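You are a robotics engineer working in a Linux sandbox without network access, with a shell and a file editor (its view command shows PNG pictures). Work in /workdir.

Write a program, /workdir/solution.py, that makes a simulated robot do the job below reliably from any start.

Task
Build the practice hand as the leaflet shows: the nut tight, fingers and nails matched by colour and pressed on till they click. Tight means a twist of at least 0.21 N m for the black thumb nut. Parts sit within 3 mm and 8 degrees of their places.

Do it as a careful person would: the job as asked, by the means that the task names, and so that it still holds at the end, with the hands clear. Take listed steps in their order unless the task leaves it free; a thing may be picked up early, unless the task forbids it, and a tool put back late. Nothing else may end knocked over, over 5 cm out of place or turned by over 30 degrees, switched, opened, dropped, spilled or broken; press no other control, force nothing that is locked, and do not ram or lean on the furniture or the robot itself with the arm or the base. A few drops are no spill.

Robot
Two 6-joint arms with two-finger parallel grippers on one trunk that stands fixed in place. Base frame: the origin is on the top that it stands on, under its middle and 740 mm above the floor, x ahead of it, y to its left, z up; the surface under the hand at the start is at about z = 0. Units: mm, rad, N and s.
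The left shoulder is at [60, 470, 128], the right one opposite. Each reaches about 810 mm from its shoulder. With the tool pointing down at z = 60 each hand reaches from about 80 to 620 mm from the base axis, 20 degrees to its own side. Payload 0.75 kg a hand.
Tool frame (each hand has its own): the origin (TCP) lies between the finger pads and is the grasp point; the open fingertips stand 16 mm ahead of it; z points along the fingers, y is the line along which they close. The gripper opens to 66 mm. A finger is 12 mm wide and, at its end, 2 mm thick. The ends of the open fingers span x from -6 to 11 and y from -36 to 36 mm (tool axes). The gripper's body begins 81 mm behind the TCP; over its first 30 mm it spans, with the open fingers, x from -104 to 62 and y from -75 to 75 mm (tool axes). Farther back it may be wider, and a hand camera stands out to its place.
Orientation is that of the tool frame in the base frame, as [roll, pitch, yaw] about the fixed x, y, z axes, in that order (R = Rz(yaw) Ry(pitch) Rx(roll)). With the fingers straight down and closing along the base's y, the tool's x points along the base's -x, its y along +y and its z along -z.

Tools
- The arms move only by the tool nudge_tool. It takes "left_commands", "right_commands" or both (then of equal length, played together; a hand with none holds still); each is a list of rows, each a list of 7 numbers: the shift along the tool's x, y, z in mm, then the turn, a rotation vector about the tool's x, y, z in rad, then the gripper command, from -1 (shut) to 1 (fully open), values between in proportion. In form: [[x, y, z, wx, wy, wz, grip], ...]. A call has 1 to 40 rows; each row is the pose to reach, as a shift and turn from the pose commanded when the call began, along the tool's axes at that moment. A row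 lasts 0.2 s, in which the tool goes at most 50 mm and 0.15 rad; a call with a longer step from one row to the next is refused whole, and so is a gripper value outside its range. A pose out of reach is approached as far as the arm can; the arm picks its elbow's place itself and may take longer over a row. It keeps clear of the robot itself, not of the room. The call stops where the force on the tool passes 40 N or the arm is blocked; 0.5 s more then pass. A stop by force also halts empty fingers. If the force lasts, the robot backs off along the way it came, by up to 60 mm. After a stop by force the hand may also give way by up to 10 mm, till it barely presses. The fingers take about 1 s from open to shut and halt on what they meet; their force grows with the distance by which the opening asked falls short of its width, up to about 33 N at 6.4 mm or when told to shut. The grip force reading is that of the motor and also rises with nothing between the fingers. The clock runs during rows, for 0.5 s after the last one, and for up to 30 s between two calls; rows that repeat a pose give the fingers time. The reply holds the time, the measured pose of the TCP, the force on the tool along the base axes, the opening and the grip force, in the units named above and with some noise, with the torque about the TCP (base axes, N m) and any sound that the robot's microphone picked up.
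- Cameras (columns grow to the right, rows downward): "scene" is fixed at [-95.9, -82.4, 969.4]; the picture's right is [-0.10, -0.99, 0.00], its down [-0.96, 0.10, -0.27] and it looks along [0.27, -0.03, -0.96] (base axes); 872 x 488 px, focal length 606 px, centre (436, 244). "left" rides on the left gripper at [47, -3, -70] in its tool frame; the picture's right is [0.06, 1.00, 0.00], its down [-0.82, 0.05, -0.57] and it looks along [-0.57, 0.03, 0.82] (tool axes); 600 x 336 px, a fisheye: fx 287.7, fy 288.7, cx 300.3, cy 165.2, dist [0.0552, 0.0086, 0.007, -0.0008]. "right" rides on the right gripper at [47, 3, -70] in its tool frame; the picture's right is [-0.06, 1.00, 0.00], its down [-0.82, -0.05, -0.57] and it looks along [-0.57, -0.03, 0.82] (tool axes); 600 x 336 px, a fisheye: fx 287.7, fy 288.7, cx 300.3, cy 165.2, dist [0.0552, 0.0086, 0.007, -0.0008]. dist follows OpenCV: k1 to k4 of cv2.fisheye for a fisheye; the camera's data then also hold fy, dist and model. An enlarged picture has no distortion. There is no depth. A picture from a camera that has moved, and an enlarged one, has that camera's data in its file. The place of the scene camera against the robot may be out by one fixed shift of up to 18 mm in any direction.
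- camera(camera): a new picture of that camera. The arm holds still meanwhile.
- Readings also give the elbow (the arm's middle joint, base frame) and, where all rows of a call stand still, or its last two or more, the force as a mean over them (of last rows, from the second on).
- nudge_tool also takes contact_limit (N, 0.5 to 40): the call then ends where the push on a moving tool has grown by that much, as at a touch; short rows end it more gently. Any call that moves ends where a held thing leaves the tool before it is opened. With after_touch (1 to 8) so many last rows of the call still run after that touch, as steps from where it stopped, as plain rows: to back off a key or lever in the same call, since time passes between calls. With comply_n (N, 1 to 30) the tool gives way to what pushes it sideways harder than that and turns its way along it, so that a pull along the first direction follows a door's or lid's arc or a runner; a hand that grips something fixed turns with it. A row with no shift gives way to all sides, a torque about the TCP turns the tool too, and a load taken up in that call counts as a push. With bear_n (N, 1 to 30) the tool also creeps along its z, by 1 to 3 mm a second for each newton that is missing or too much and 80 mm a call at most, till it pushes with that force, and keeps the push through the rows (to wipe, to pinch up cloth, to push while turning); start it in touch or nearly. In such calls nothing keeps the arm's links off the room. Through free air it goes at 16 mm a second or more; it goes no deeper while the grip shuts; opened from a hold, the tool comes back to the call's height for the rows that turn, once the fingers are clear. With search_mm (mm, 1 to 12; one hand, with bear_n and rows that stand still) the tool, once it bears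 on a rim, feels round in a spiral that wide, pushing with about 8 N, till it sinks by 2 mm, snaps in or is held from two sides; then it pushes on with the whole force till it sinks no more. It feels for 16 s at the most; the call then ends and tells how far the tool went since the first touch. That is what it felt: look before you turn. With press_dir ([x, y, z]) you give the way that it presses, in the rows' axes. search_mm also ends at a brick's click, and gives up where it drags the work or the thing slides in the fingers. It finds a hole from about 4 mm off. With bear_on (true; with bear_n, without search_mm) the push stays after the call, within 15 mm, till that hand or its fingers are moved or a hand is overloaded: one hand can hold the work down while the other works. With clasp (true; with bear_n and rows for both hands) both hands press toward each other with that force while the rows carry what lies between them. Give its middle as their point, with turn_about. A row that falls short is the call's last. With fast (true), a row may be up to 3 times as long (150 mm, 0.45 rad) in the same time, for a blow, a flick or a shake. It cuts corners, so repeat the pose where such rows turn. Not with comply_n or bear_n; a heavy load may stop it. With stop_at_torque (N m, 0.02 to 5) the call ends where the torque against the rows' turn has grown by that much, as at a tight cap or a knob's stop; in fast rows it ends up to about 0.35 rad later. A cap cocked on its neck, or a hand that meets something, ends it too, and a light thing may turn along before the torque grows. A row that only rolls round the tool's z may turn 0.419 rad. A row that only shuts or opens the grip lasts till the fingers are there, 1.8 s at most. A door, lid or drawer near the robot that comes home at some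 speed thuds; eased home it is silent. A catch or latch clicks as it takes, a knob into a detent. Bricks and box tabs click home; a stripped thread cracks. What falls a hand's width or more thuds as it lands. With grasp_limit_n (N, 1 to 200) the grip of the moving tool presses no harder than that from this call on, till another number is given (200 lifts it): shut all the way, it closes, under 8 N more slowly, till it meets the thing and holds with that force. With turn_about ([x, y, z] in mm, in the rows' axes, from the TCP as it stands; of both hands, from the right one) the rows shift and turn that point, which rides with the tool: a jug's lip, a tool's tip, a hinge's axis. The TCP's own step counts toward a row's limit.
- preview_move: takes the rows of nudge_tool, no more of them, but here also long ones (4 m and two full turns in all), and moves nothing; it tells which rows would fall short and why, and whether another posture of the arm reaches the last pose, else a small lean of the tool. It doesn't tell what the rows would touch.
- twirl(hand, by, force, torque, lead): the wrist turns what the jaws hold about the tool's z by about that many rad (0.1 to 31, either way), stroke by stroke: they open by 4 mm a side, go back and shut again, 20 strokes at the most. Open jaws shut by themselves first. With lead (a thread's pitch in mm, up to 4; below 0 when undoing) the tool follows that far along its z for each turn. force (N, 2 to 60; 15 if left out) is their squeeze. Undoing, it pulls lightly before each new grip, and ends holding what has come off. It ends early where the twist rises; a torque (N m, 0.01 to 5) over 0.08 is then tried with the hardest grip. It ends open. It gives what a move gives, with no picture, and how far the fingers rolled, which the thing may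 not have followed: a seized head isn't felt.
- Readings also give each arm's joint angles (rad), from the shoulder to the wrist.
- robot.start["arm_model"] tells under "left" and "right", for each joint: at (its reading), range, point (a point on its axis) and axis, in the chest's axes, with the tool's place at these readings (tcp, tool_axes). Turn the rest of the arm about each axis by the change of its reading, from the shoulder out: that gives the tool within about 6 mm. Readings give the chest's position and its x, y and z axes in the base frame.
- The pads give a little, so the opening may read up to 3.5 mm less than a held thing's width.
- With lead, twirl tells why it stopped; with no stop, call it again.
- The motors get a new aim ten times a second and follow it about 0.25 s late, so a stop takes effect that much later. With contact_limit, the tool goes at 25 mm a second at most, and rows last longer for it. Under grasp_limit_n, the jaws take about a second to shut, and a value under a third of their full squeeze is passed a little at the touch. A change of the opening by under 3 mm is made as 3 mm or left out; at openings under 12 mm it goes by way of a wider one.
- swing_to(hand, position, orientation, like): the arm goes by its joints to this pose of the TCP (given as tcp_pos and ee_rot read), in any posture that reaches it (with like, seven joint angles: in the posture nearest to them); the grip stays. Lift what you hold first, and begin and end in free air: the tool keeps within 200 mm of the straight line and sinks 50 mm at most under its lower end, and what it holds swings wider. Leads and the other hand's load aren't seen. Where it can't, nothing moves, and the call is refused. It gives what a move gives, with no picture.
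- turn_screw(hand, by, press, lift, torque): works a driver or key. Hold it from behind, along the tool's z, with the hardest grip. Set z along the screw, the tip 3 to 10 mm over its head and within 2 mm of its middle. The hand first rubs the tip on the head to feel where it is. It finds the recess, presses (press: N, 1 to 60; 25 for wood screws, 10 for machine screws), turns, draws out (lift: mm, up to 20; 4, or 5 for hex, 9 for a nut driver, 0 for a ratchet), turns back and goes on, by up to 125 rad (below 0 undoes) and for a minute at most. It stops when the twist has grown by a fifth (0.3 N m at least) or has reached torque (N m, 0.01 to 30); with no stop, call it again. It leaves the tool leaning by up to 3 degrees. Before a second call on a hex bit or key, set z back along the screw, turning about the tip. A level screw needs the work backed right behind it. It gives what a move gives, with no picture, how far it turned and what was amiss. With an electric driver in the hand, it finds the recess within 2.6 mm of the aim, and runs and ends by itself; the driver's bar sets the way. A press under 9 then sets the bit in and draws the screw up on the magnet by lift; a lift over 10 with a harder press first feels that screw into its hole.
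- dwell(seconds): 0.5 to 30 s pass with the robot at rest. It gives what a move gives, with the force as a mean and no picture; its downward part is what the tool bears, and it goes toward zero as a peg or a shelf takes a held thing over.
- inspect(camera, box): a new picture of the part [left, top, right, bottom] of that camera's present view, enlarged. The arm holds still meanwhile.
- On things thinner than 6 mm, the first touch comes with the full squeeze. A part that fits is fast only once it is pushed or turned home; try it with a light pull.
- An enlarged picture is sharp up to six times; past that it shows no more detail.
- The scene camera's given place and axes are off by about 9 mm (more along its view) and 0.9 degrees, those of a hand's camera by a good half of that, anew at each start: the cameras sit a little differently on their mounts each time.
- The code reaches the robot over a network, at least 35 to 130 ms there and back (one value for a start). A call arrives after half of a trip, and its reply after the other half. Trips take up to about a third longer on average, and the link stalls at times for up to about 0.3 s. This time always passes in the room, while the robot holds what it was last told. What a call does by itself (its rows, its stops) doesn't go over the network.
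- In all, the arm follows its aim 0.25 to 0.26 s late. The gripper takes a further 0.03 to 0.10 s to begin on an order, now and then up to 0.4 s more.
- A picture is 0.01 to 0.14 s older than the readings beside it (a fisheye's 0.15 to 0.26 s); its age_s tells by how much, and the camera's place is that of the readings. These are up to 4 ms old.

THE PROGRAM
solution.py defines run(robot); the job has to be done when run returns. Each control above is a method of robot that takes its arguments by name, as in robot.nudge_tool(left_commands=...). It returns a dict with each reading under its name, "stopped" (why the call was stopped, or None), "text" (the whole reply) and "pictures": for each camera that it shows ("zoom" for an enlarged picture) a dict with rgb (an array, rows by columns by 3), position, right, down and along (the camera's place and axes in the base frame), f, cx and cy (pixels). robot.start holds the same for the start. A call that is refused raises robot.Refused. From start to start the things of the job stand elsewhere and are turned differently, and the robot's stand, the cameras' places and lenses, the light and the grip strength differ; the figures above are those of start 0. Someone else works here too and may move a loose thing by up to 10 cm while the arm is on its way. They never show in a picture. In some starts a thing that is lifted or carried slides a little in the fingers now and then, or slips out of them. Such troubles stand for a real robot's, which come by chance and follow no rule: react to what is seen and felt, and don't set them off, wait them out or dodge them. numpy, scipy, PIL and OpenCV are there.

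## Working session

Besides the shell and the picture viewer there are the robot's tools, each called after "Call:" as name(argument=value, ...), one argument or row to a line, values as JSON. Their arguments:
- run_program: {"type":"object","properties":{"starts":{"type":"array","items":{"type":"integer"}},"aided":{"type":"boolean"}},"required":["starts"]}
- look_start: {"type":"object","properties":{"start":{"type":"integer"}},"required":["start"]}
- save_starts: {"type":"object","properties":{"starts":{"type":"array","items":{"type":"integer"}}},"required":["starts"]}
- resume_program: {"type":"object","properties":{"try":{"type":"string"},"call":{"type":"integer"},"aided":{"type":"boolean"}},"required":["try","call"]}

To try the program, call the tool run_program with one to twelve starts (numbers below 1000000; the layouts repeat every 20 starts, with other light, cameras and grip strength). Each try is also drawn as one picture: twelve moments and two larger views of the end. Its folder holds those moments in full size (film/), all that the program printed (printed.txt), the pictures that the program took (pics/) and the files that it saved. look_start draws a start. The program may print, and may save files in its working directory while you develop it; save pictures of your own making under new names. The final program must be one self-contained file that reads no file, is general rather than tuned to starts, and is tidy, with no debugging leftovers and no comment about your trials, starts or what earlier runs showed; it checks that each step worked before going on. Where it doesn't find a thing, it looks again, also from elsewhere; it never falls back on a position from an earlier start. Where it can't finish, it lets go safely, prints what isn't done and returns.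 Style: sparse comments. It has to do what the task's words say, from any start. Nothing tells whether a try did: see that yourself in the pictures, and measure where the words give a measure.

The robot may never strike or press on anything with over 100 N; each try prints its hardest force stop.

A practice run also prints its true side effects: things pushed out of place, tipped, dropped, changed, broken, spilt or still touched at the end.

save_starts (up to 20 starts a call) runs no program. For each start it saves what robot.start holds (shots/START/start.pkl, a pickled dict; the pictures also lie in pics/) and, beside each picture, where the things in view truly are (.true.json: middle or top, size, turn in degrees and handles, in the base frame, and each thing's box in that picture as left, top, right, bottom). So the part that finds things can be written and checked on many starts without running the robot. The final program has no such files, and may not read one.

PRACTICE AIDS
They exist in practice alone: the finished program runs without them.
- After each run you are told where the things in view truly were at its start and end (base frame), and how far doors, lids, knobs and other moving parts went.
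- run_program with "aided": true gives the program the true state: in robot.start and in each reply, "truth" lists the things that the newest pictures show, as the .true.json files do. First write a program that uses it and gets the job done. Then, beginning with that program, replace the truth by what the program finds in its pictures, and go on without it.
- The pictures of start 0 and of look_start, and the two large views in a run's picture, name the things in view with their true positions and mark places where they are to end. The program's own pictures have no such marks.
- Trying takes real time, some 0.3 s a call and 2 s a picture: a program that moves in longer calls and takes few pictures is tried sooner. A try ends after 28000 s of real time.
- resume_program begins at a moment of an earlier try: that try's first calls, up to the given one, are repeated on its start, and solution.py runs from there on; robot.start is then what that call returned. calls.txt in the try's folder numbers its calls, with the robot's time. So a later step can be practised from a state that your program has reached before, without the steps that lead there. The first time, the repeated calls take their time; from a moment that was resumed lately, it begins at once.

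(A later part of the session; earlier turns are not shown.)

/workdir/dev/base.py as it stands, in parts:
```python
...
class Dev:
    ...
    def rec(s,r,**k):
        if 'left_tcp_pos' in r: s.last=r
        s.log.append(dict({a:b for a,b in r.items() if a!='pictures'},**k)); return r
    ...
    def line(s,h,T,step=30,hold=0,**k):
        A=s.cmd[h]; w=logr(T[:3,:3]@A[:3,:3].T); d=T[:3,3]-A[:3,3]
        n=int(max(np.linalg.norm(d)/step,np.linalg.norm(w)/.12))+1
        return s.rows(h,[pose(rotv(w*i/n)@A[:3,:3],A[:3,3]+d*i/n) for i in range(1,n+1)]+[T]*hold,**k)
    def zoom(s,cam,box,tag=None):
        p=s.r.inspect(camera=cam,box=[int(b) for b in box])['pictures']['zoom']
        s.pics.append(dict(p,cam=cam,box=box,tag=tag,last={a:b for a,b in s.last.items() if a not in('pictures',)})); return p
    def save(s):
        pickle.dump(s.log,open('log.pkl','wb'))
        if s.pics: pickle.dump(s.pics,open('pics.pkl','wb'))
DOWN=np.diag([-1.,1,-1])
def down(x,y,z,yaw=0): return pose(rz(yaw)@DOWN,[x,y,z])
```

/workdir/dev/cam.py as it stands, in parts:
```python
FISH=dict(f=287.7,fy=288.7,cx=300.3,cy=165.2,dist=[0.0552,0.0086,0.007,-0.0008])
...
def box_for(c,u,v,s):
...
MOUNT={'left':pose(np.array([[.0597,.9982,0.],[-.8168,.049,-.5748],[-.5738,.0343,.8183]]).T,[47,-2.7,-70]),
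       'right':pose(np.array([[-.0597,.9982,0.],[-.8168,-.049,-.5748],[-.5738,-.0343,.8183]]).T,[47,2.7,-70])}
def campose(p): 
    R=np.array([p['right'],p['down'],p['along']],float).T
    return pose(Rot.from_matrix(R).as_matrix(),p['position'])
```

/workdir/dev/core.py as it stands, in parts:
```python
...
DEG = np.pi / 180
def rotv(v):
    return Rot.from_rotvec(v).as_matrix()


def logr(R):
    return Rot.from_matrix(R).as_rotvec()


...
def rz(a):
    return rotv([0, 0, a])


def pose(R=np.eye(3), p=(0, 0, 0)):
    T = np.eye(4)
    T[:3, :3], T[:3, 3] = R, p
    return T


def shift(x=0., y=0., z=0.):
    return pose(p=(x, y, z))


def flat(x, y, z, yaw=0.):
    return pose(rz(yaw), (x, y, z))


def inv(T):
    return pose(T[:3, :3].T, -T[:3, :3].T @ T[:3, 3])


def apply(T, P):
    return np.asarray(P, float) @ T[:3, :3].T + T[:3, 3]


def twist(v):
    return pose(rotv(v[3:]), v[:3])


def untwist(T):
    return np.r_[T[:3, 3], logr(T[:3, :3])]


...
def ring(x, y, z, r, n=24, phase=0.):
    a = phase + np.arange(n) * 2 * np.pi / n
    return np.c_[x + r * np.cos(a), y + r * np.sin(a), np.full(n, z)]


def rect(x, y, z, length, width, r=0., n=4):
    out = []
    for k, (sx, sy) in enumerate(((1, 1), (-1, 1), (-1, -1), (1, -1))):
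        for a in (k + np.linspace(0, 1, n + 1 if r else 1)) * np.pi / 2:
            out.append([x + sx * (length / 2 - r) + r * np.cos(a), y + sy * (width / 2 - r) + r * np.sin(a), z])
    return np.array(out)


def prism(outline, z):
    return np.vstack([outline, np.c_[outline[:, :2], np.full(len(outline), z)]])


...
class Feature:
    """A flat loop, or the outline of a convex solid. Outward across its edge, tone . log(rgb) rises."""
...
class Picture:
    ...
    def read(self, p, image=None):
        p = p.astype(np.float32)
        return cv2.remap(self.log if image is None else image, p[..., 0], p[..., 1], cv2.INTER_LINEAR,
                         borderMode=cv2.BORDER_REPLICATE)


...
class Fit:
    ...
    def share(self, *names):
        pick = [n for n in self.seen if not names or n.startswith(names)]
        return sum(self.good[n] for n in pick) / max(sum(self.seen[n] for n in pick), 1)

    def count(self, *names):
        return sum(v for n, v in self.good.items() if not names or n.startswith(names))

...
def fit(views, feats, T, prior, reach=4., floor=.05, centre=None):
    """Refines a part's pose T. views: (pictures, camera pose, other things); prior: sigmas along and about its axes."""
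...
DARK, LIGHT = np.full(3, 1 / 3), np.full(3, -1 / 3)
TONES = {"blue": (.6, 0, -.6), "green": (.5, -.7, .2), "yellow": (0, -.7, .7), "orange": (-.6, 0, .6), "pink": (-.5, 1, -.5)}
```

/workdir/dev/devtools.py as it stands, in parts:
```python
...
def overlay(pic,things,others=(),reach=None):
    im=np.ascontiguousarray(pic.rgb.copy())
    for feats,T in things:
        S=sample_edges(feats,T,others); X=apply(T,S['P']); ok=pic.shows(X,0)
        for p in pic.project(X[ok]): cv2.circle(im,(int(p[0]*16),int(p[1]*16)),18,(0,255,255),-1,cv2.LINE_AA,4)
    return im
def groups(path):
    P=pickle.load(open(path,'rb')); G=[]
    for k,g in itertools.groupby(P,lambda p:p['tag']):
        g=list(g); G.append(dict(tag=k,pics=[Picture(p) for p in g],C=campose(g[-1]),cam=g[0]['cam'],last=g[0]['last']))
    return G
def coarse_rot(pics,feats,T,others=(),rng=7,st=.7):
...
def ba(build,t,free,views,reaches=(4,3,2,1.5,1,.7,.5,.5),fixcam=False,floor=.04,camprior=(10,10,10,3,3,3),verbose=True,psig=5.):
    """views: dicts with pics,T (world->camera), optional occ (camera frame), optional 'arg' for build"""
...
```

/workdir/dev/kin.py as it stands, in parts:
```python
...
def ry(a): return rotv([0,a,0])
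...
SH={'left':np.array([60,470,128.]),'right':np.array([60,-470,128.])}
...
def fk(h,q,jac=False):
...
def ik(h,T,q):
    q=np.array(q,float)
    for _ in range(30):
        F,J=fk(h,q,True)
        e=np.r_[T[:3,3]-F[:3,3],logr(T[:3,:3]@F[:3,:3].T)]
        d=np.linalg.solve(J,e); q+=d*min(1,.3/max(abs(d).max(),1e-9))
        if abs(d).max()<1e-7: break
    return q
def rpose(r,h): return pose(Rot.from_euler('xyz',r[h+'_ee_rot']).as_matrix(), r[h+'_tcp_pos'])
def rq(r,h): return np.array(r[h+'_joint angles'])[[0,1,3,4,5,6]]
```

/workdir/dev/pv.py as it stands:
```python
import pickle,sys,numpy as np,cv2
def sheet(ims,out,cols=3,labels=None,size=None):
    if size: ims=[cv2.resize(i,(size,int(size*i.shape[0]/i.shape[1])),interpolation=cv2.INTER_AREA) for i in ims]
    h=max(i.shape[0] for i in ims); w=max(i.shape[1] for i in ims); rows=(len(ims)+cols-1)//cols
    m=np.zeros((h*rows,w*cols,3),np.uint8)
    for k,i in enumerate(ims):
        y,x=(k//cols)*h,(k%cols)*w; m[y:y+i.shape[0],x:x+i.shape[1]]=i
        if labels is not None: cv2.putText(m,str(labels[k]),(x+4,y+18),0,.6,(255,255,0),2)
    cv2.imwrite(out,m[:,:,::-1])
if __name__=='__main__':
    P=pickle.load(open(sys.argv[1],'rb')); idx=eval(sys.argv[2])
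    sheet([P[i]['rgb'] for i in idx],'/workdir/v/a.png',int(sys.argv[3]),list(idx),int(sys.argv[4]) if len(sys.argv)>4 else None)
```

View /workdir/v/a.png

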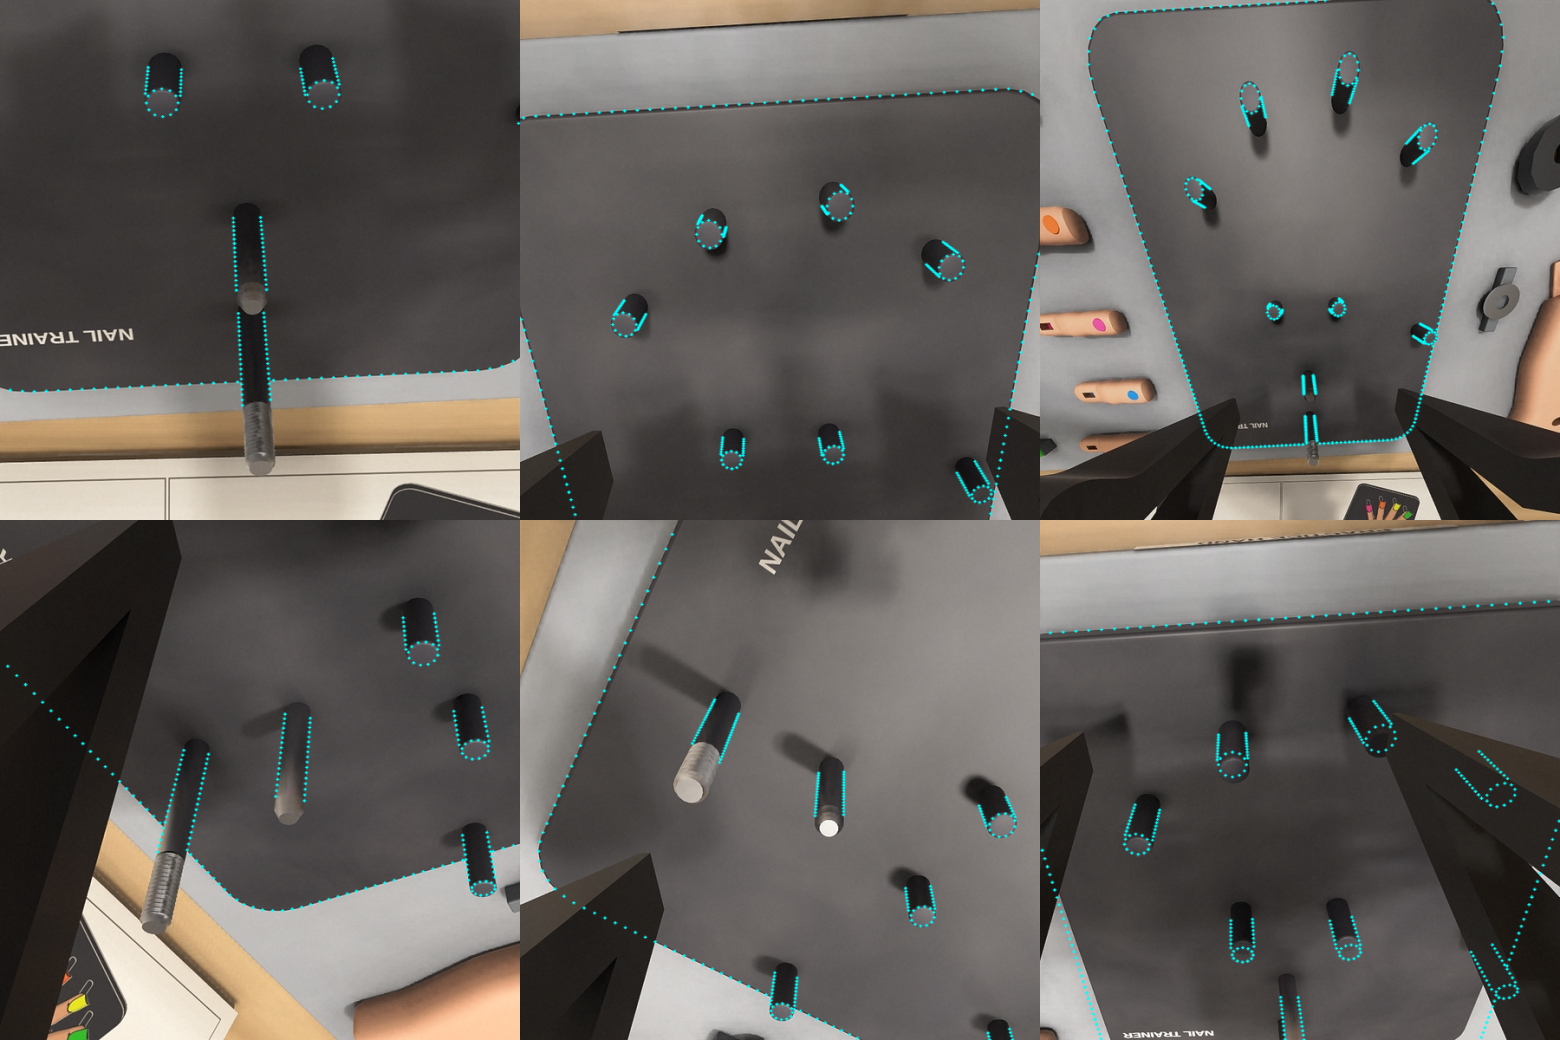

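```bash
cd /workdir/dev; cat > m3.py <<'E'
exec(open('devtools.py').read())
COL=['blue','green','yellow','orange','pink']
def moved(F,T):
    return [Feature(f.name,apply(T,f.verts),f.tone,f.solid,f.step,f.sigma,(lambda P,k=f.keep,B=inv(T):k(apply(B,P))) if f.keep else None) for f in F]
def plate(t):
    F=[Feature('plate',prism(rect(t['ox'],0,14,235,190,t['r'],4),8.),DARK,True,4,.15)]
    for k in range(7):
        x,y,z=t[f'x{k}'],t[f'y{k}'],t['za'] if k<2 else t['zb']
        F.append(Feature('postside',prism(ring(x,y,z-.5,4.45,20),14),DARK,True,2,.15,keep=lambda P,z=z:(P[:,2]>16)&(P[:,2]<z-2)))
        F.append(Feature('posttop',ring(x,y,z,4.0,20),LIGHT,False,2,.2))
    F.append(Feature('stud',prism(ring(0,0,62,4,20),14),DARK,True,2,.15,keep=lambda P:(P[:,2]>16)&(P[:,2]<52)))
    F.append(Feature('pin',prism(ring(t['px'],0,52,4,20),14),DARK,True,2,.15,keep=lambda P:(P[:,2]>16)&(P[:,2]<48)))
    return F
def finger(t,c):
    return [Feature('dot'+c,ring(0,0,t['dz'],t['dr'],24),TONES[c],False,1),
            Feature('slot'+c,rect(t['s'+c],0,t['sz'],t['sl'],t['sw']),DARK,False,1)]
ST=np.array([0,.3,1,2.5,5,8,12,16,22,30])/30
def nail(t,c):
    V=[]
    for s in ST:
        x=s*t['nL']; e=np.sqrt(max(1-(1-min(x/t['na'],1))**2,1e-4)); eh=np.sqrt(max(1-(1-min(x/t['nb'],1))**2,1e-4))
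        w=t['nw'+c]*e*(1-t['ntap']*max(s-.45,0)); top=t['nz0']+(t['nh']-t['nz0'])*eh
        for a in np.linspace(0,np.pi,13):
            V.append([t['nx0']+x,w*np.sign(np.cos(a))*abs(np.cos(a))**t['np'],t['nz0']+(top-t['nz0'])*max(np.sin(a),0)**t['nq']])
    return [Feature('nail'+c,np.array(V),TONES[c],True,1)]
def palm(t):
    F=[Feature('hole',ring(0,0,t['hz0'],t['hr'],24),DARK,False,1),Feature('hole',ring(t['hx'],0,t['hz1'],t['hr'],24),DARK,False,1)]
    for c in COL:
        T=flat(t['gx'+c],t['gy'+c],0,t['ga'+c]*DEG)
        V=np.vstack([rect(0,0,t['gz'],t['gl']-1,t['gw']-1,.2,2),prism(rect(0,0,t['gz']-.5,t['gl'],t['gw'],.6,2),t['tz'])])
        F+=moved([Feature('peg'+c,V,TONES[c],True,.8,keep=lambda P:P[:,2]>t['tz']+1)],T)
    return F
def block(t):
    return [Feature('block',prism(rect(0,0,20,74,46),0),TONES['pink'],True,2)]+[Feature('bhole',ring(s*t['bx'],0,20,t['br'],24),DARK,False,1) for s in(-1,1)]
def nut(t):
    return [Feature('nut',prism(ring(0,0,t['uz'],t['ur'],12),0),DARK,True,1.5,keep=lambda P:P[:,2]>1),Feature('uhole',ring(0,0,t['uz'],t['uh'],24),DARK,False,1)]
t=dict(ox=-84.7,r=19.5,px=-37,za=34.1,zb=38,dz=16.5,dr=4,sz=12,sl=8.8,sw=4.8,sblue=38.5,sgreen=55,syellow=64,sorange=58,spink=41,
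  nL=30,na=13,nb=7,ntap=.08,nz0=0,nh=5,nx0=-10,np=.8,nq=.8,hz0=22,hz1=22,hr=4.5,hx=-37,gz=10,gl=8,gw=4.5,tz=4,bx=18.5,br=4.7,uz=15,ur=15,uh=4)
for k,(x,y) in enumerate([(-.23,20),(-.23,-20),(19.17,79.54),(-69.17,57.03),(-88.87,20.81),(-82.94,-19.88),(-56.41,-51.29)]): t.update({f'x{k}':x-86,f'y{k}':y})
W=flat(231+84.7,-41,0)
for c,w,(x,y),(nx,ny) in zip(COL,(8,8,8,7.7,7.7),[(287,-178),(131,-180),(340,-178),(183,-179),(235,-179)],[(185,-304),(339,-302),(235,-302),(288,-301),(133,-304)]):
    t.update({'nw'+c:w,'fx'+c:x-W[0,3],'fy'+c:y-W[1,3],'fa'+c:-90,'qx'+c:nx-W[0,3],'qy'+c:ny+5-W[1,3],'qa'+c:-90})
for c,(x,y),a in zip(COL,[(273.6,235.6),(213.5,221.6),(207.4,197.8),(207.9,173.3),(215.5,149.5)],(122,156,172,188,204)):
    p=rz(-1.5*DEG)@[x-323.1,y-188.5,0]; t.update({'gx'+c:p[0],'gy'+c:p[1],'ga'+c:a})
t.update(Px=327.5-W[0,3],Py=168.5-W[1,3],Pa=0,Bx=110-W[0,3],By=251-W[1,3],Ba=115,Ux=163-W[0,3],Uy=93-W[1,3],Ua=0,Dx=234-W[0,3],Dy=0,Da=0,DL=600,DW=280)
def right(t):
    F=plate(t)+[Feature('board',rect(t['Dx'],t['Dy'],8,t['DW'],t['DL'])@rz(t['Da']*DEG).T,(1,0,-1),False,6,.3)]
    for c in COL:
        F+=moved(finger(t,c),flat(t['fx'+c],t['fy'+c],8,t['fa'+c]*DEG))+moved(nail(t,c),flat(t['qx'+c],t['qy'+c],22,t['qa'+c]*DEG))
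    return F
def left(t):
    return right(t)[:18]+moved(palm(t),flat(t['Px'],t['Py'],8,t['Pa']*DEG))+moved(block(t),flat(t['Bx'],t['By'],8,t['Ba']*DEG))+moved(nut(t),flat(t['Ux'],t['Uy'],8,t['Ua']*DEG))
def everything(t): return right(t)+left(t)[18:]
if __name__=='__main__':
    G=groups('../runs/005_start9/pics.pkl')
    F=everything(t)
    g=G[0]; g['T']=fit([(g['pics'],np.eye(4),[])],F[:17],shift(-11,0,0)@inv(g['C'])@W,[20,20,5,1,1,2],12).T
    ims=[]
    sc=[g]
    t=ba(everything,t,[a+c for a in('fx','fy','qx','qy') for c in COL]+['Px','Py','Bx','By','Ux','Uy','Dx','Dy'],sc,(5,4,3,2,1),fixcam=True)
    F=everything(t)
    for g in G[1:]:
        C=g['C'].copy()
        if g['cam']=='right':
            E=rotv(np.array([1.7,1.4,.5])*DEG); tcp=np.array(g['last']['right_tcp_pos']); C=pose(E@C[:3,:3],C[:3,3]+C[:3,:3]@MOUNT['right'][:3,:3].T@[5,-1,0]+[-2,-4,5])
        T=coarse_rot(g['pics'],F,inv(C)@W,rng=3 if g['cam']=='right' else 6,st=.6)
        f=fit([(g['pics'],np.eye(4),[])],F,T,[20,20,20,5,5,5],5); g['T']=f.T
        C=W@inv(f.T); print(g['tag'],C[:3,3]-g['C'][:3,3],logr(C[:3,:3]@g['C'][:3,:3].T)/DEG,f.count(),round(f.share(),2))
    pickle.dump((t,[g['T'] for g in G]),open('T3.pkl','wb'))
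    sheet([overlay(g['pics'][k],[(F,g['T'])]) for g,k in ((G[0],0),(G[0],6),(G[8],0),(G[11],5),(G[14],0),(G[15],2))],'../v/a.png',3,size=560)
E
time python3 m3.py
```

```text
fxblue=-31.14 fxgreen=-187.08 fxyellow=20.78 fxorange=-135.05 fxpink=-83.14 fyblue=-137.61(±0.09) fygreen=-137.89(±0.10) fyyellow=-137.93(±0.09) fyorange=-137.92(±0.09) fypink=-137.93(±0.09) qxblue=-135.25 qxgreen=20.32 qxyellow=-83.46 qxorange=-31.44 qxpink=-187.12 qyblue=-254.71 qygreen=-254.73 qyyellow=-254.75 qyorange=-254.67 qypink=-254.55 Px=12.03(±0.08) Py=211.80 Bx=-204.94 By=292.50 Ux=-152.93 Uy=134.75 Dx=-83.84 Dy=0.91(±0.10)
plate:204/206,0.02 postside:132/132,0.03 posttop:84/84,0.05 stud:36/36,0.05 pin:32/32,0.02 board:237/242,0.25 dotblue:16/25,0.12 slotblue:22/27,0.21 nailblue:42/86,0.31 dotgreen:23/23,0.11 slotgreen:11/27,0.31 nailgreen:38/84,0.33 dotyellow:25/25,0.05 slotyellow:12/26,0.32 nailyellow:43/85,0.29 dotorange:25/25,0.08 slotorange:17/27,0.23 nailorange:73/86,0.12 dotpink:25/25,0.09 slotpink:17/27,0.25 nailpink:77/88,0.13 hole:9/38,0.62 pegblue:15/26,0.21 peggreen:10/18,0.24 pegyellow:8/21,0.67 pegorange:10/20,0.30 pegpink:12/21,0.23 block:98/140,0.21 bhole:55/58,0.14 nut:42/49,0.07 uhole:15/17,0.26
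plate0 [-7.41 -3.62  7.35] [1.57 2.04 0.54] 976 0.53
plate1 [-8.57 -6.38  5.3 ] [1.5  0.88 0.36] 749 0.52
plate2 [-10.07  -4.66   6.57] [1.7  0.93 0.51] 716 0.53
plate3 [-1.   -8.26  5.81] [1.31 1.32 0.24] 663 0.45
plate4 [ 7.91 -1.64  4.88] [0.94 1.17 0.69] 810 0.59
plate5 [-10.13  -0.92   7.13] [2.07 1.55 0.55] 642 0.38
plate6 [-10.75  -3.38   8.25] [1.61 1.53 0.22] 744 0.46
fin7 [-12.37  -1.63   6.53] [1.36 0.78 0.08] 662 0.54
fin8 [-12.79  -2.97   6.42] [1.71 1.22 0.17] 613 0.46
fin9 [-0.5  -5.96  4.86] [1.15 0.77 0.13] 1039 0.56
fin10 [-1.41 -6.89  4.63] [1.31 0.3  0.2 ] 951 0.5
fin11 [-11.08   7.55   7.35] [ 2.08 -0.08  0.15] 465 0.53
fin12 [-5.49  8.65  7.1 ] [ 1.95 -0.28  0.16] 533 0.56
palm13 [-6.66  0.12 -0.66] [ 4.49 -3.15 -5.42] 521 0.54
palm14 [-5.33  1.82 -1.41] [ 3.77 -3.43 -6.08] 499 0.45
palm15 [12.32  8.69  5.76] [ 4.27 -1.64 -6.17] 1115 0.59
palm16 [ -7.2  -10.85  -4.57] [ 4.29 -3.26 -5.49] 458 0.6
palm17 [ 5.44 -9.98  0.6 ] [ 2.12 -2.95 -5.63] 267 0.37
palm18 [-0.3  -3.78  4.78] [-0.11 -4.86 -6.06] 159 0.22
real	0m19.888s
user	0m19.561s
sys	0m0.598s
```

View /workdir/v/a.png

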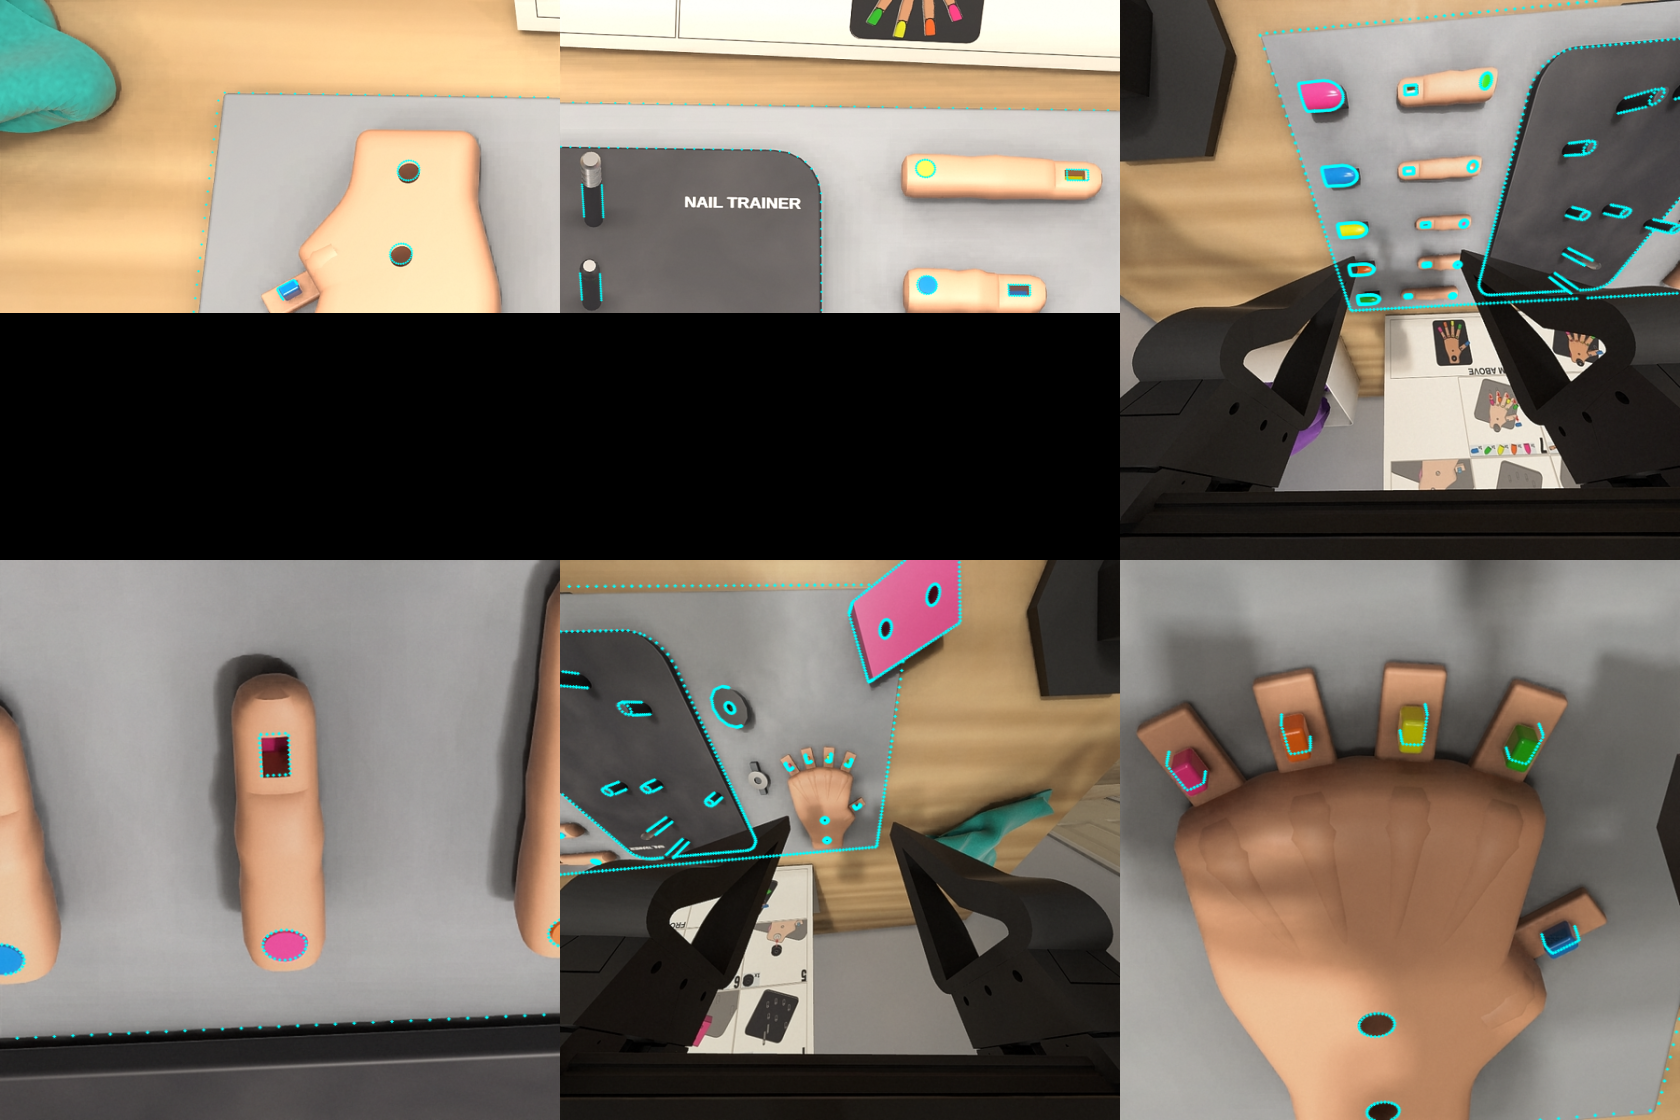

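```bash
cd /workdir/dev; cat > m4.py <<'E'
exec(open('m3.py').read().split("if __name__")[0])
G=groups('../runs/005_start9/pics.pkl'); t,Ts=pickle.load(open('T3.pkl','rb'))
for g,T in zip(G,Ts): g['T']=T
t['DL']=600;t['DW']=280
fixed={'nz0'}
free=[k for k in t if k not in fixed and k not in('tz',)]
V=G[:-2]
t=ba(everything,t,free,V,(3,2,2,1.5,1,1,.7,.5),verbose=False,psig=2)
F=everything(t)
for g in G[-2:]:
    C=g['C'].copy(); C=pose(rotv(np.array([4.2,-3,-5.7])*DEG)@C[:3,:3],C[:3,3]+C[:3,:3]@MOUNT['left'][:3,:3].T@[8,-4,0]+[2,3,0])
    T=coarse_rot(g['pics'],F,inv(C)@W,rng=4,st=.5); f=fit([(g['pics'],np.eye(4),[])],F,T,[20,20,20,5,5,5],8); g['T']=f.T; print(f.count(),f.share())
t=ba(everything,t,free,G,(2,1.5,1,.7,.5,.5,.5),psig=2)
for g in G:
    C=W@inv(g['T']); print(g['tag'],C[:3,3]-g['C'][:3,3],logr(C[:3,:3]@g['C'][:3,:3].T)/DEG)
pickle.dump((t,[g['T'] for g in G]),open('T4.pkl','wb'))
F=everything(t)
sheet([overlay(g['pics'][k],[(F,g['T'])]) for g,k in ((G[8],6),(G[11],8),(G[12],8),(G[13],8),(G[9],8),(G[15],2),(G[16],2),(G[19],2))],'../v/a.png',4,size=440)
E
time python3 m4.py
```

```text
503 0.6986111111111111
505 0.7013888888888888
ox=-83.30 r=19.30(±0.16) px=-36.96 za=37.12(±0.09) zb=41.36 dz=16.68 dr=3.94 sz=11.86 sl=8.37 sw=4.35 sblue=37.95 sgreen=53.95 syellow=62.97 sorange=56.94 spink=39.94 nL=29.64 na=13.18(±0.14) nb=7.72(±0.44) ntap=0.06 nh=5.88 nx0=-10.12(±0.82) np=0.94 nq=1.64 hz0=22.21(±0.08) hz1=22.23 hr=4.47 hx=-36.99 gz=11.05 gl=7.44 gw=4.50 bx=18.52 br=4.59 uz=15.17 ur=14.88 uh=4.20 x0=-85.95 y0=19.96 x1=-85.95 y1=-19.92 x2=-66.63 y2=79.20 x3=-154.64 y3=56.78 x4=-174.19 y4=20.65 x5=-168.30 y5=-19.87 x6=-141.91 y6=-51.10 nwblue=7.87 fxblue=-30.04 fyblue=-137.81 fablue=-89.94 qxblue=-133.94(±0.09) qyblue=-254.64(±0.82) qablue=-89.65(±0.12) nwgreen=7.83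 fxgreen=-185.84 fygreen=-137.77 fagreen=-89.94 qxgreen=21.85(±0.09) qygreen=-254.68(±0.82) qagreen=-90.12(±0.13) nwyellow=7.88 fxyellow=21.99 fyyellow=-137.77 fayellow=-90.02 qxyellow=-81.99(±0.09) qyyellow=-254.68(±0.82) qayellow=-89.93(±0.11) nworange=7.87 fxorange=-133.85 fyorange=-137.81 faorange=-90.03 qxorange=-30.10(±0.09) qyorange=-254.66(±0.82) qaorange=-89.99(±0.12) nwpink=7.91 fxpink=-81.96 fypink=-137.87 fapink=-90.01 qxpink=-185.83(±0.09) qypink=-254.64(±0.82) qapink=-89.69(±0.12) gxblue=-46.97 gyblue=48.05 gablue=121.70(±0.72) gxgreen=-106.35 gygreen=35.39(±0.10) gagreen=155.66(±0.72) gxyellow=-113.09 gyyellow=12.13(±0.11) gayellow=172.48(±0.64) gxorange=-113.11 gyorange=-12.02(±0.11) gaorange=188.33(±0.67) gxpink=-106.46 gypink=-35.27(±0.10) gapink=204.06(±0.69) Px=12.05(±0.09) Py=211.57 Pa=0.04 Bx=-203.73(±0.09) By=292.53 Ba=114.58 Ux=-151.75 Uy=134.69 Ua=-0.69(±0.38) Dx=-82.09 Dy=0.13 Da=-0.01 DL=597.61(±0.13) DW=278.19
plate:1414/2199,0.32 postside:1939/1986,0.13 posttop:930/984,0.18 stud:397/476,0.10 pin:397/436,0.09 board:2528/2705,0.18 dotblue:234/312,0.21 slotblue:289/314,0.10 nailblue:629/816,0.17 dotgreen:271/333,0.18 slotgreen:251/265,0.09 nailgreen:712/904,0.15 dotyellow:217/262,0.15 slotyellow:246/281,0.09 nailyellow:754/988,0.21 dotorange:276/294,0.12 slotorange:328/350,0.10 nailorange:764/968,0.17 dotpink:285/312,0.16 slotpink:323/337,0.08 nailpink:683/815,0.14 hole:660/731,0.07 pegblue:229/273,0.09 peggreen:361/387,0.12 pegyellow:342/428,0.17 pegorange:355/419,0.16 pegpink:379/403,0.17 block:964/1345,0.25 bhole:486/511,0.12 nut:697/761,0.12 uhole:361/404,0.18
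scene [  0.41  -2.47 -21.48] [-0.05 -0.38 -1.3 ]
plate0 [-7.11 -3.94  7.37] [1.6  1.9  0.62]
plate1 [-6.82 -6.47  6.98] [1.61 1.29 0.4 ]
plate2 [-8.92 -5.    7.63] [1.8  1.17 0.56]
plate3 [-0.81 -7.34  5.71] [1.26 1.16 0.27]
plate4 [ 6.23 -2.62  4.91] [1.2  0.67 0.6 ]
plate5 [-9.01 -1.79  8.29] [2.24 1.67 0.58]
plate6 [-7.28 -3.48  9.04] [1.68 2.34 0.24]
fin7 [-11.1   -3.86   6.24] [1.99 0.8  0.26]
fin8 [-11.49  -2.88   6.57] [1.76 1.27 0.14]
fin9 [ 0.73 -6.04  4.42] [1.21 0.76 0.2 ]
fin10 [-0.2  -6.32  3.77] [1.37 0.31 0.15]
fin11 [-9.26  6.83  7.22] [2.32 0.1  0.21]
fin12 [-4.07  8.26  6.77] [ 2.1  -0.2   0.24]
palm13 [-4.53  1.9  -0.75] [ 3.97 -2.85 -5.55]
palm14 [-3.62  3.05 -1.17] [ 3.41 -3.23 -6.21]
palm15 [12.42  7.59  7.29] [ 4.49 -2.1  -6.35]
palm16 [-6.43 -9.25 -3.97] [ 3.87 -3.09 -5.68]
palm17 [  4.83 -16.53  -0.43] [ 4.06 -3.01 -5.89]
palm18 [  4.84 -16.5   -0.56] [ 4.11 -3.01 -5.93]
real	1m7.564s
user	1m10.259s
sys	0m1.624s
```

View /workdir/v/a.png

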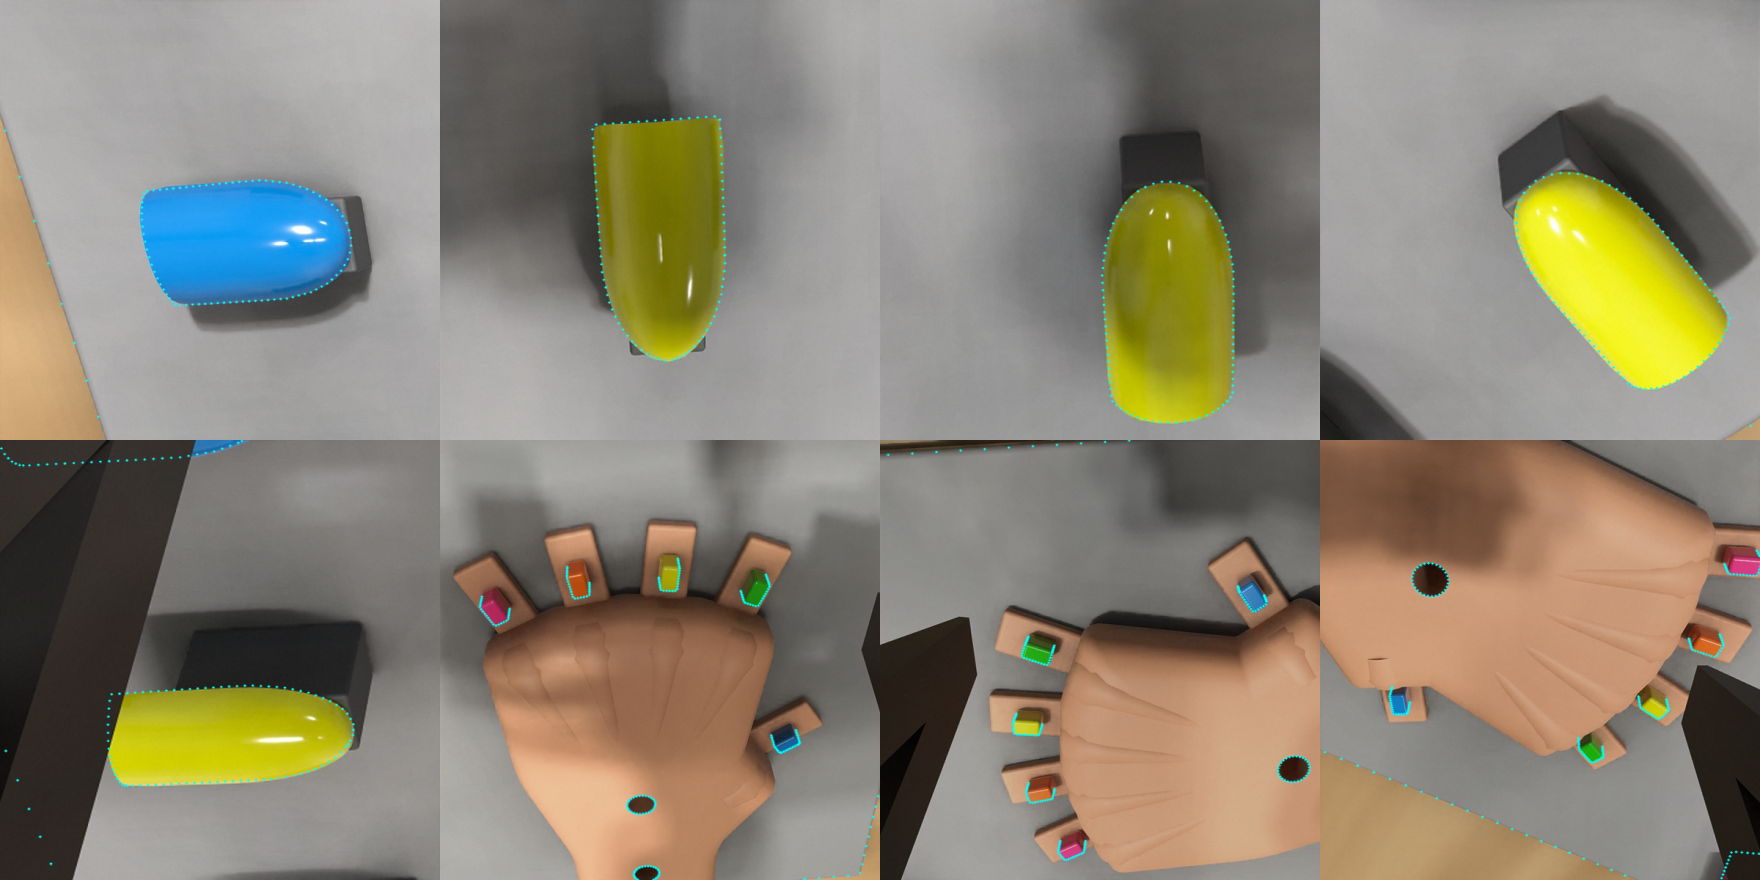

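```bash
cd /workdir/dev; cat > m5.py <<'E'
src=open('m3.py').read().split("if __name__")[0]
src=src.replace("rect(t['ox'],0,14,235,190,t['r'],4)","rect(t['ox'],0,t['top'],t['PL'],t['PW'],t['r'],4)").replace("(P[:,2]>16)","(P[:,2]>19)").replace("rect(t['Dx'],t['Dy'],8,","rect(t['Dx'],t['Dy'],t['Dz'],").replace("(1,0,-1),False,6,.3","(1,0,-1),False,10,.6")
src=src.replace("rect(0,0,20,74,46)","rect(0,0,t['bh'],t['bl'],t['bw'])").replace("ring(s*t['bx'],0,20,","ring(s*t['bx'],0,t['bh'],")
exec(src)
if __name__=='__main__':
    P=pickle.load(open('../runs/005_start9/pics.pkl','rb'))
    for k,g in itertools.groupby(P,lambda p:p['tag']):
        g=list(g); D=np.array([untwist(inv(campose(g[-1]))@campose(p)) for p in g]); print(k,abs(D[:,:3]).max().round(2),(abs(D[:,3:]).max()*1000).round(2),end='; ')
    print()
    G=groups('../runs/005_start9/pics.pkl'); t,Ts=pickle.load(open('T4.pkl','rb'))
    for g,T in zip(G,Ts): g['T']=T
    t.update(top=16,PL=235,PW=190,Dz=8,bh=20,bl=74,bw=46)
    free=[k for k in t if k not in ('tz','PL','nx0','bh')]
    t=ba(everything,t,free,G,(1.5,1,1,.7,.5,.5,.5),psig=2)
    pickle.dump((t,[g['T'] for g in G]),open('T5.pkl','wb'))
E
time python3 m5.py
```

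```text
scene 0.0 0.0; plate0 0.1 0.09; plate1 0.0 0.0; plate2 0.0 0.05; plate3 0.0 0.05; plate4 0.0 0.11; plate5 0.0 0.08; plate6 0.1 0.05; fin7 0.2 0.34; fin8 0.2 0.08; fin9 0.14 0.25; fin10 0.23 0.31; fin11 0.14 0.3; fin12 0.24 0.3; palm13 0.11 0.4; palm14 0.17 0.29; palm15 0.14 0.17; palm16 0.08 0.11; palm17 0.07 0.05; palm18 0.08 0.1; 
ox=-84.64 r=19.84(±0.11) px=-37.08 za=37.60(±0.09) zb=41.60 dz=17.13 dr=3.95 sz=12.37 sl=8.39 sw=4.36 sblue=38.09 sgreen=54.11 syellow=63.17 sorange=57.12 spink=40.08 nL=29.77 na=13.25(±0.14) nb=7.96(±0.46) ntap=0.06 nz0=0.65 nh=6.48(±0.10) np=0.93 nq=1.67 hz0=22.36(±0.09) hz1=22.31 hr=4.48 hx=-37.11 gz=11.04 gl=7.44 gw=4.52 bx=18.52 br=4.59 uz=15.20 ur=14.94 uh=4.22 x0=-86.24 y0=20.06 x1=-86.24 y1=-19.99 x2=-66.82 y2=79.52 x3=-155.16 y3=57.03 x4=-174.86 y4=20.82 x5=-168.93 y5=-19.89 x6=-142.42 y6=-51.29 nwblue=7.89 fxblue=-30.23 fyblue=-138.18 fablue=-89.97 qxblue=-134.47(±0.08) qyblue=-255.27 qablue=-89.64(±0.12) nwgreen=7.88 fxgreen=-186.48 fygreen=-138.10 fagreen=-89.95 qxgreen=21.75(±0.09) qygreen=-255.40 qagreen=-90.10(±0.13) nwyellow=7.90 fxyellow=21.99 fyyellow=-138.18 fayellow=-90.04 qxyellow=-82.40(±0.08) qyyellow=-255.35 qayellow=-89.86(±0.11) nworange=7.91 fxorange=-134.33 fyorange=-138.17 faorange=-90.06 qxorange=-30.36(±0.08) qyorange=-255.36 qaorange=-89.97(±0.12) nwpink=7.93 fxpink=-82.30 fypink=-138.23 fapink=-90.04 qxpink=-186.49(±0.09) qypink=-255.26 qapink=-89.85(±0.12) gxblue=-47.17 gyblue=48.14 gablue=121.76(±0.72) gxgreen=-106.73 gygreen=35.43(±0.10) gagreen=155.70(±0.73) gxyellow=-113.47 gyyellow=12.12(±0.11) gayellow=172.29(±0.64) gxorange=-113.49 gyorange=-12.11(±0.11) gaorange=188.45(±0.68) gxpink=-106.78 gypink=-35.44(±0.10) gapink=204.21(±0.69) Px=12.16(±0.08) Py=212.32 Pa=0.00 Bx=-204.22(±0.09) By=293.52(±0.09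) Ba=114.47 Ux=-152.22 Uy=135.21 Ua=-0.54(±0.38) Dx=-82.25 Dy=-0.13(±0.10) Da=-0.02 DL=600.52(±0.24) DW=280.07(±0.15) top=17.42 PW=190.05 Dz=7.52(±0.11) bl=73.73 bw=45.84
plate:2444/2705,0.10 postside:1774/1812,0.12 posttop:954/997,0.16 stud:358/435,0.08 pin:364/396,0.08 board:1761/1786,0.19 dotblue:249/312,0.20 slotblue:289/318,0.10 nailblue:673/820,0.19 dotgreen:280/332,0.19 slotgreen:261/265,0.09 nailgreen:778/910,0.15 dotyellow:246/256,0.12 slotyellow:268/271,0.08 nailyellow:775/999,0.21 dotorange:275/293,0.12 slotorange:340/351,0.10 nailorange:811/982,0.18 dotpink:287/312,0.15 slotpink:324/339,0.09 nailpink:711/829,0.15 hole:711/732,0.07 pegblue:233/274,0.09 peggreen:362/388,0.13 pegyellow:343/424,0.21 pegorange:356/418,0.16 pegpink:381/404,0.15 block:1071/1348,0.20 bhole:494/509,0.11 nut:716/772,0.11 uhole:355/403,0.16
real	0m33.034s
user	0m34.188s
sys	0m1.095s
```

```bash
cd /workdir/dev; cat > m6.py <<'E'
exec(open('m5.py').read().split("if __name__")[0])
import kin
from scipy.optimize import least_squares
G=groups('../runs/005_start9/pics.pkl'); t,Ts=pickle.load(open('T5.pkl','rb'))
for h in ('right','left'):
    D=[]
    for g,T in zip(G,Ts):
        if g['cam']!=h: continue
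        T=T.copy(); T[:3,3]*=.998
        q=kin.ik(h,g['C']@inv(MOUNT[h]),kin.rq(g['last'],h)); D.append((g['tag'],q,W@inv(T)))
    def grav(q):
        T,J=kin.fk(h,q,True); tcp=T[:3,3]; wr=tcp-200*T[:3,2]; r=lambda p:np.hypot(*(p-kin.SH[h])[:2])
        el=306*np.sin(q[1]+.197)
        return np.array([(el*.5+r(wr)*.5)/500,(r(wr)-el)/300,(r(tcp)-r(wr))/200])
    for flex in (0,1):
        def res(x,show=False):
            out=[]
            for tag,q,C in D:
                d=x[:6].copy(); d[[1,2,4]]+=flex*x[12:15]*grav(q)
                M=kin.fk(h,q+d*DEG)@twist(np.r_[x[6:9],x[9:12]*DEG])@MOUNT[h]
                A=C@inv(MOUNT[h]); B=M@inv(MOUNT[h]); e=np.r_[A[:3,3]-B[:3,3],logr(A[:3,:3]@B[:3,:3].T)/DEG]
                out.append(e/[1,1,1,.2,.2,.2])
                if show: print(tag,e,(np.linalg.solve(kin.fk(h,q,True)[1],e*[1,1,1,DEG,DEG,DEG])/DEG))
            return np.r_[np.ravel(out),x/([3]*6+[5]*3+[.5]*3+[2]*3)]
        r=least_squares(res,np.zeros(15)); print(h,flex,r.x,r.cost)
    res(r.x,True)
E
python3 m6.py
```

```text
Traceback (most recent call last):
  File "/workdir/dev/m6.py", line 1, in <module>
    exec(open('m5.py').read().split("if __name__")[0])
    ~~~~^^^^^^^^^^^^^^^^^^^^^^^^^^^^^^^^^^^^^^^^^^^^^^
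  File "<string>", line 1
    src=open('m3.py').read().split("
                                   ^
SyntaxError: unterminated string literal (detected at line 1)
```

```bash
cd /workdir/dev; sed -i '1s/.*/exec(open("m5.py").read().rsplit("if __name__",1)[0])/' m6.py; python3 m6.py
```

```text
right 0 [-0.03 -0.6   1.06  1.47 -1.58 -0.8   7.23 -3.66 -7.91 -0.18  0.46 -0.02  0.    0.    0.  ] 19.42504529216155
right 1 [-0.03 -0.84  1.1   1.47 -1.32 -0.8   7.23 -3.64 -6.6  -0.19  0.46 -0.02  0.32 -0.21  0.93] 18.769952366619606
plate0 [ 0.96  0.66 -0.11 -0.01 -0.04 -0.03] [-0.08  0.18 -0.25 -0.04  0.07 -0.05]
plate1 [ 0.64 -0.22 -0.14 -0.05  0.    0.02] [-0.08  0.05 -0.04 -0.02  0.04 -0.09]
plate2 [ 0.74 -0.94 -0.15 -0.01 -0.13  0.01] [-0.08 -0.14  0.25 -0.12 -0.15 -0.06]
plate3 [ 0.69  0.44  0.12 -0.04  0.04  0.01] [-0.08  0.15 -0.22  0.02  0.13 -0.09]
plate4 [ 1.31 -0.63 -0.25 -0.01 -0.07 -0.  ] [-0.15  0.01  0.03 -0.06 -0.07 -0.14]
plate5 [ 0.84  0.33 -0.03  0.09 -0.06 -0.01] [-0.07  0.04 -0.05 -0.04 -0.08 -0.06]
plate6 [-0.26  1.44  0.24  0.04  0.01  0.03] [ 0.06  0.19 -0.35  0.02  0.11  0.02]
fin7 [-1.35 -0.14  0.35 -0.04 -0.01 -0.01] [ 0.22 -0.18  0.12 -0.03  0.09  0.25]
fin8 [-1.94  1.94  0.47 -0.06 -0.03  0.02] [ 0.61  0.22 -0.3  -0.04  0.14  0.62]
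fin9 [-0.33  0.62 -0.13 -0.06  0.04 -0.02] [ 0.11  0.12 -0.11 -0.    0.06  0.13]
fin10 [-1.31 -0.4   0.13 -0.02  0.   -0.06] [ 0.16 -0.24  0.19 -0.02  0.06  0.22]
fin11 [-2.23 -0.01 -0.07  0.06 -0.    0.02] [ 0.33 -0.3   0.31  0.04 -0.06  0.29]
fin12 [-1.79  0.23 -0.18 -0.01 -0.04  0.03] [ 0.33 -0.19  0.23 -0.04 -0.06  0.32]
left 0 [ 1.17  1.6  -2.02 -4.88  2.22 -3.26 11.26  0.06 -1.72  0.12  0.22  0.09  0.    0.    0.  ] 12.752008196588351
left 1 [ 1.14  2.14 -0.83 -4.86  1.97 -3.27 11.2   0.18 -3.06  0.11  0.15  0.09 -1.04 -1.09  0.55] 10.970083968983348
palm13 [-0.42 -0.12 -0.65  0.01  0.05  0.03] [ 0.05  0.03  0.09  0.04 -0.1   0.07]
palm14 [ 1.36  1.66 -0.24 -0.07  0.12  0.04] [-0.42 -0.2   0.28  0.15 -0.11 -0.43]
palm15 [-0.92 -0.31 -0.15 -0.08 -0.07 -0.01] [ 0.17 -0.11  0.16 -0.01 -0.15  0.17]
palm16 [ 0.3  -0.63 -0.06  0.14  0.1   0.01] [-0.01  0.24 -0.32  0.03  0.26 -0.01]
palm17 [ 0.3  -0.66  0.63  0.04 -0.06 -0.03] [ 0.05  0.09 -0.25 -0.07  0.16  0.04]
palm18 [ 0.18 -0.67  0.55  0.09 -0.09 -0.06] [ 0.1   0.1  -0.25 -0.13  0.17  0.07]
```

```bash
cd /workdir/dev; cat > t3.py <<'E'
def run(robot):
    d=Dev(robot)
    def look(h,tag,targets,tips=False):
        d.rec(robot.dwell(seconds=1),kind='dwell')
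        d.zoom(h,[0,0,600,336],tag)
        C=rpose(d.last,h)@MOUNT[h]
        for P,rad in targets:
            x=(inv(C)@np.r_[P,1])[:3]
            u,v=x[:2]/x[2]
            d.zoom(h,box_for(FISH,u,v,rad/x[2]*np.sqrt(1+u*u+v*v)),tag)
        if tips:
            w=d.last[h+'_width']/2
            for sg in ((-1,1) if w>12 else (0,)): d.zoom(h,box_for(FISH,sg*(w+8)/90,0,.33),tag)
    th={t['name']:np.array(t['centre']) for t in robot.start['truth']}
    pl=th['black trainer plate']*[1,1,0]
    PT=[(pl+[0,0,20],135)]
    d.line('left',down(300,400,220))
    for h in ('right','left'):
        sg=1 if h=='left' else -1
        for k,(g,yaw) in enumerate([(1,0),(.3,-.7),(-.3,-1.4),(-1,-2.1),(-.6,-2.8),(1,.6)]):
            d.g[h]=g
            d.line(h,down(pl[0]+10,pl[1]+sg*110,150,yaw*sg),hold=5); look(h,f'{h}{k}',PT,True)
        d.line(h,down(300,sg*400,220))
    if robot.start['pictures']['scene']['f']==563.0:
      for k,(g,yaw) in enumerate([(0,0),(0,1.57),(-1,.8)]):
        d.g['right']=g
        d.line('right',down(pl[0],pl[1]-20,110,yaw),hold=5); look('right',f'R{k}',PT,True)
        d.line('left',pose(rz(-1.57)@ry(-.75)@DOWN,[pl[0],pl[1]+150,130])); look('left',f'X{k}',PT+[(pl+[0,-20,130],60)])
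    d.save()
E
cat kin.py cam.py base.py t3.py > ../solution.py
```

```text
(no output)
```

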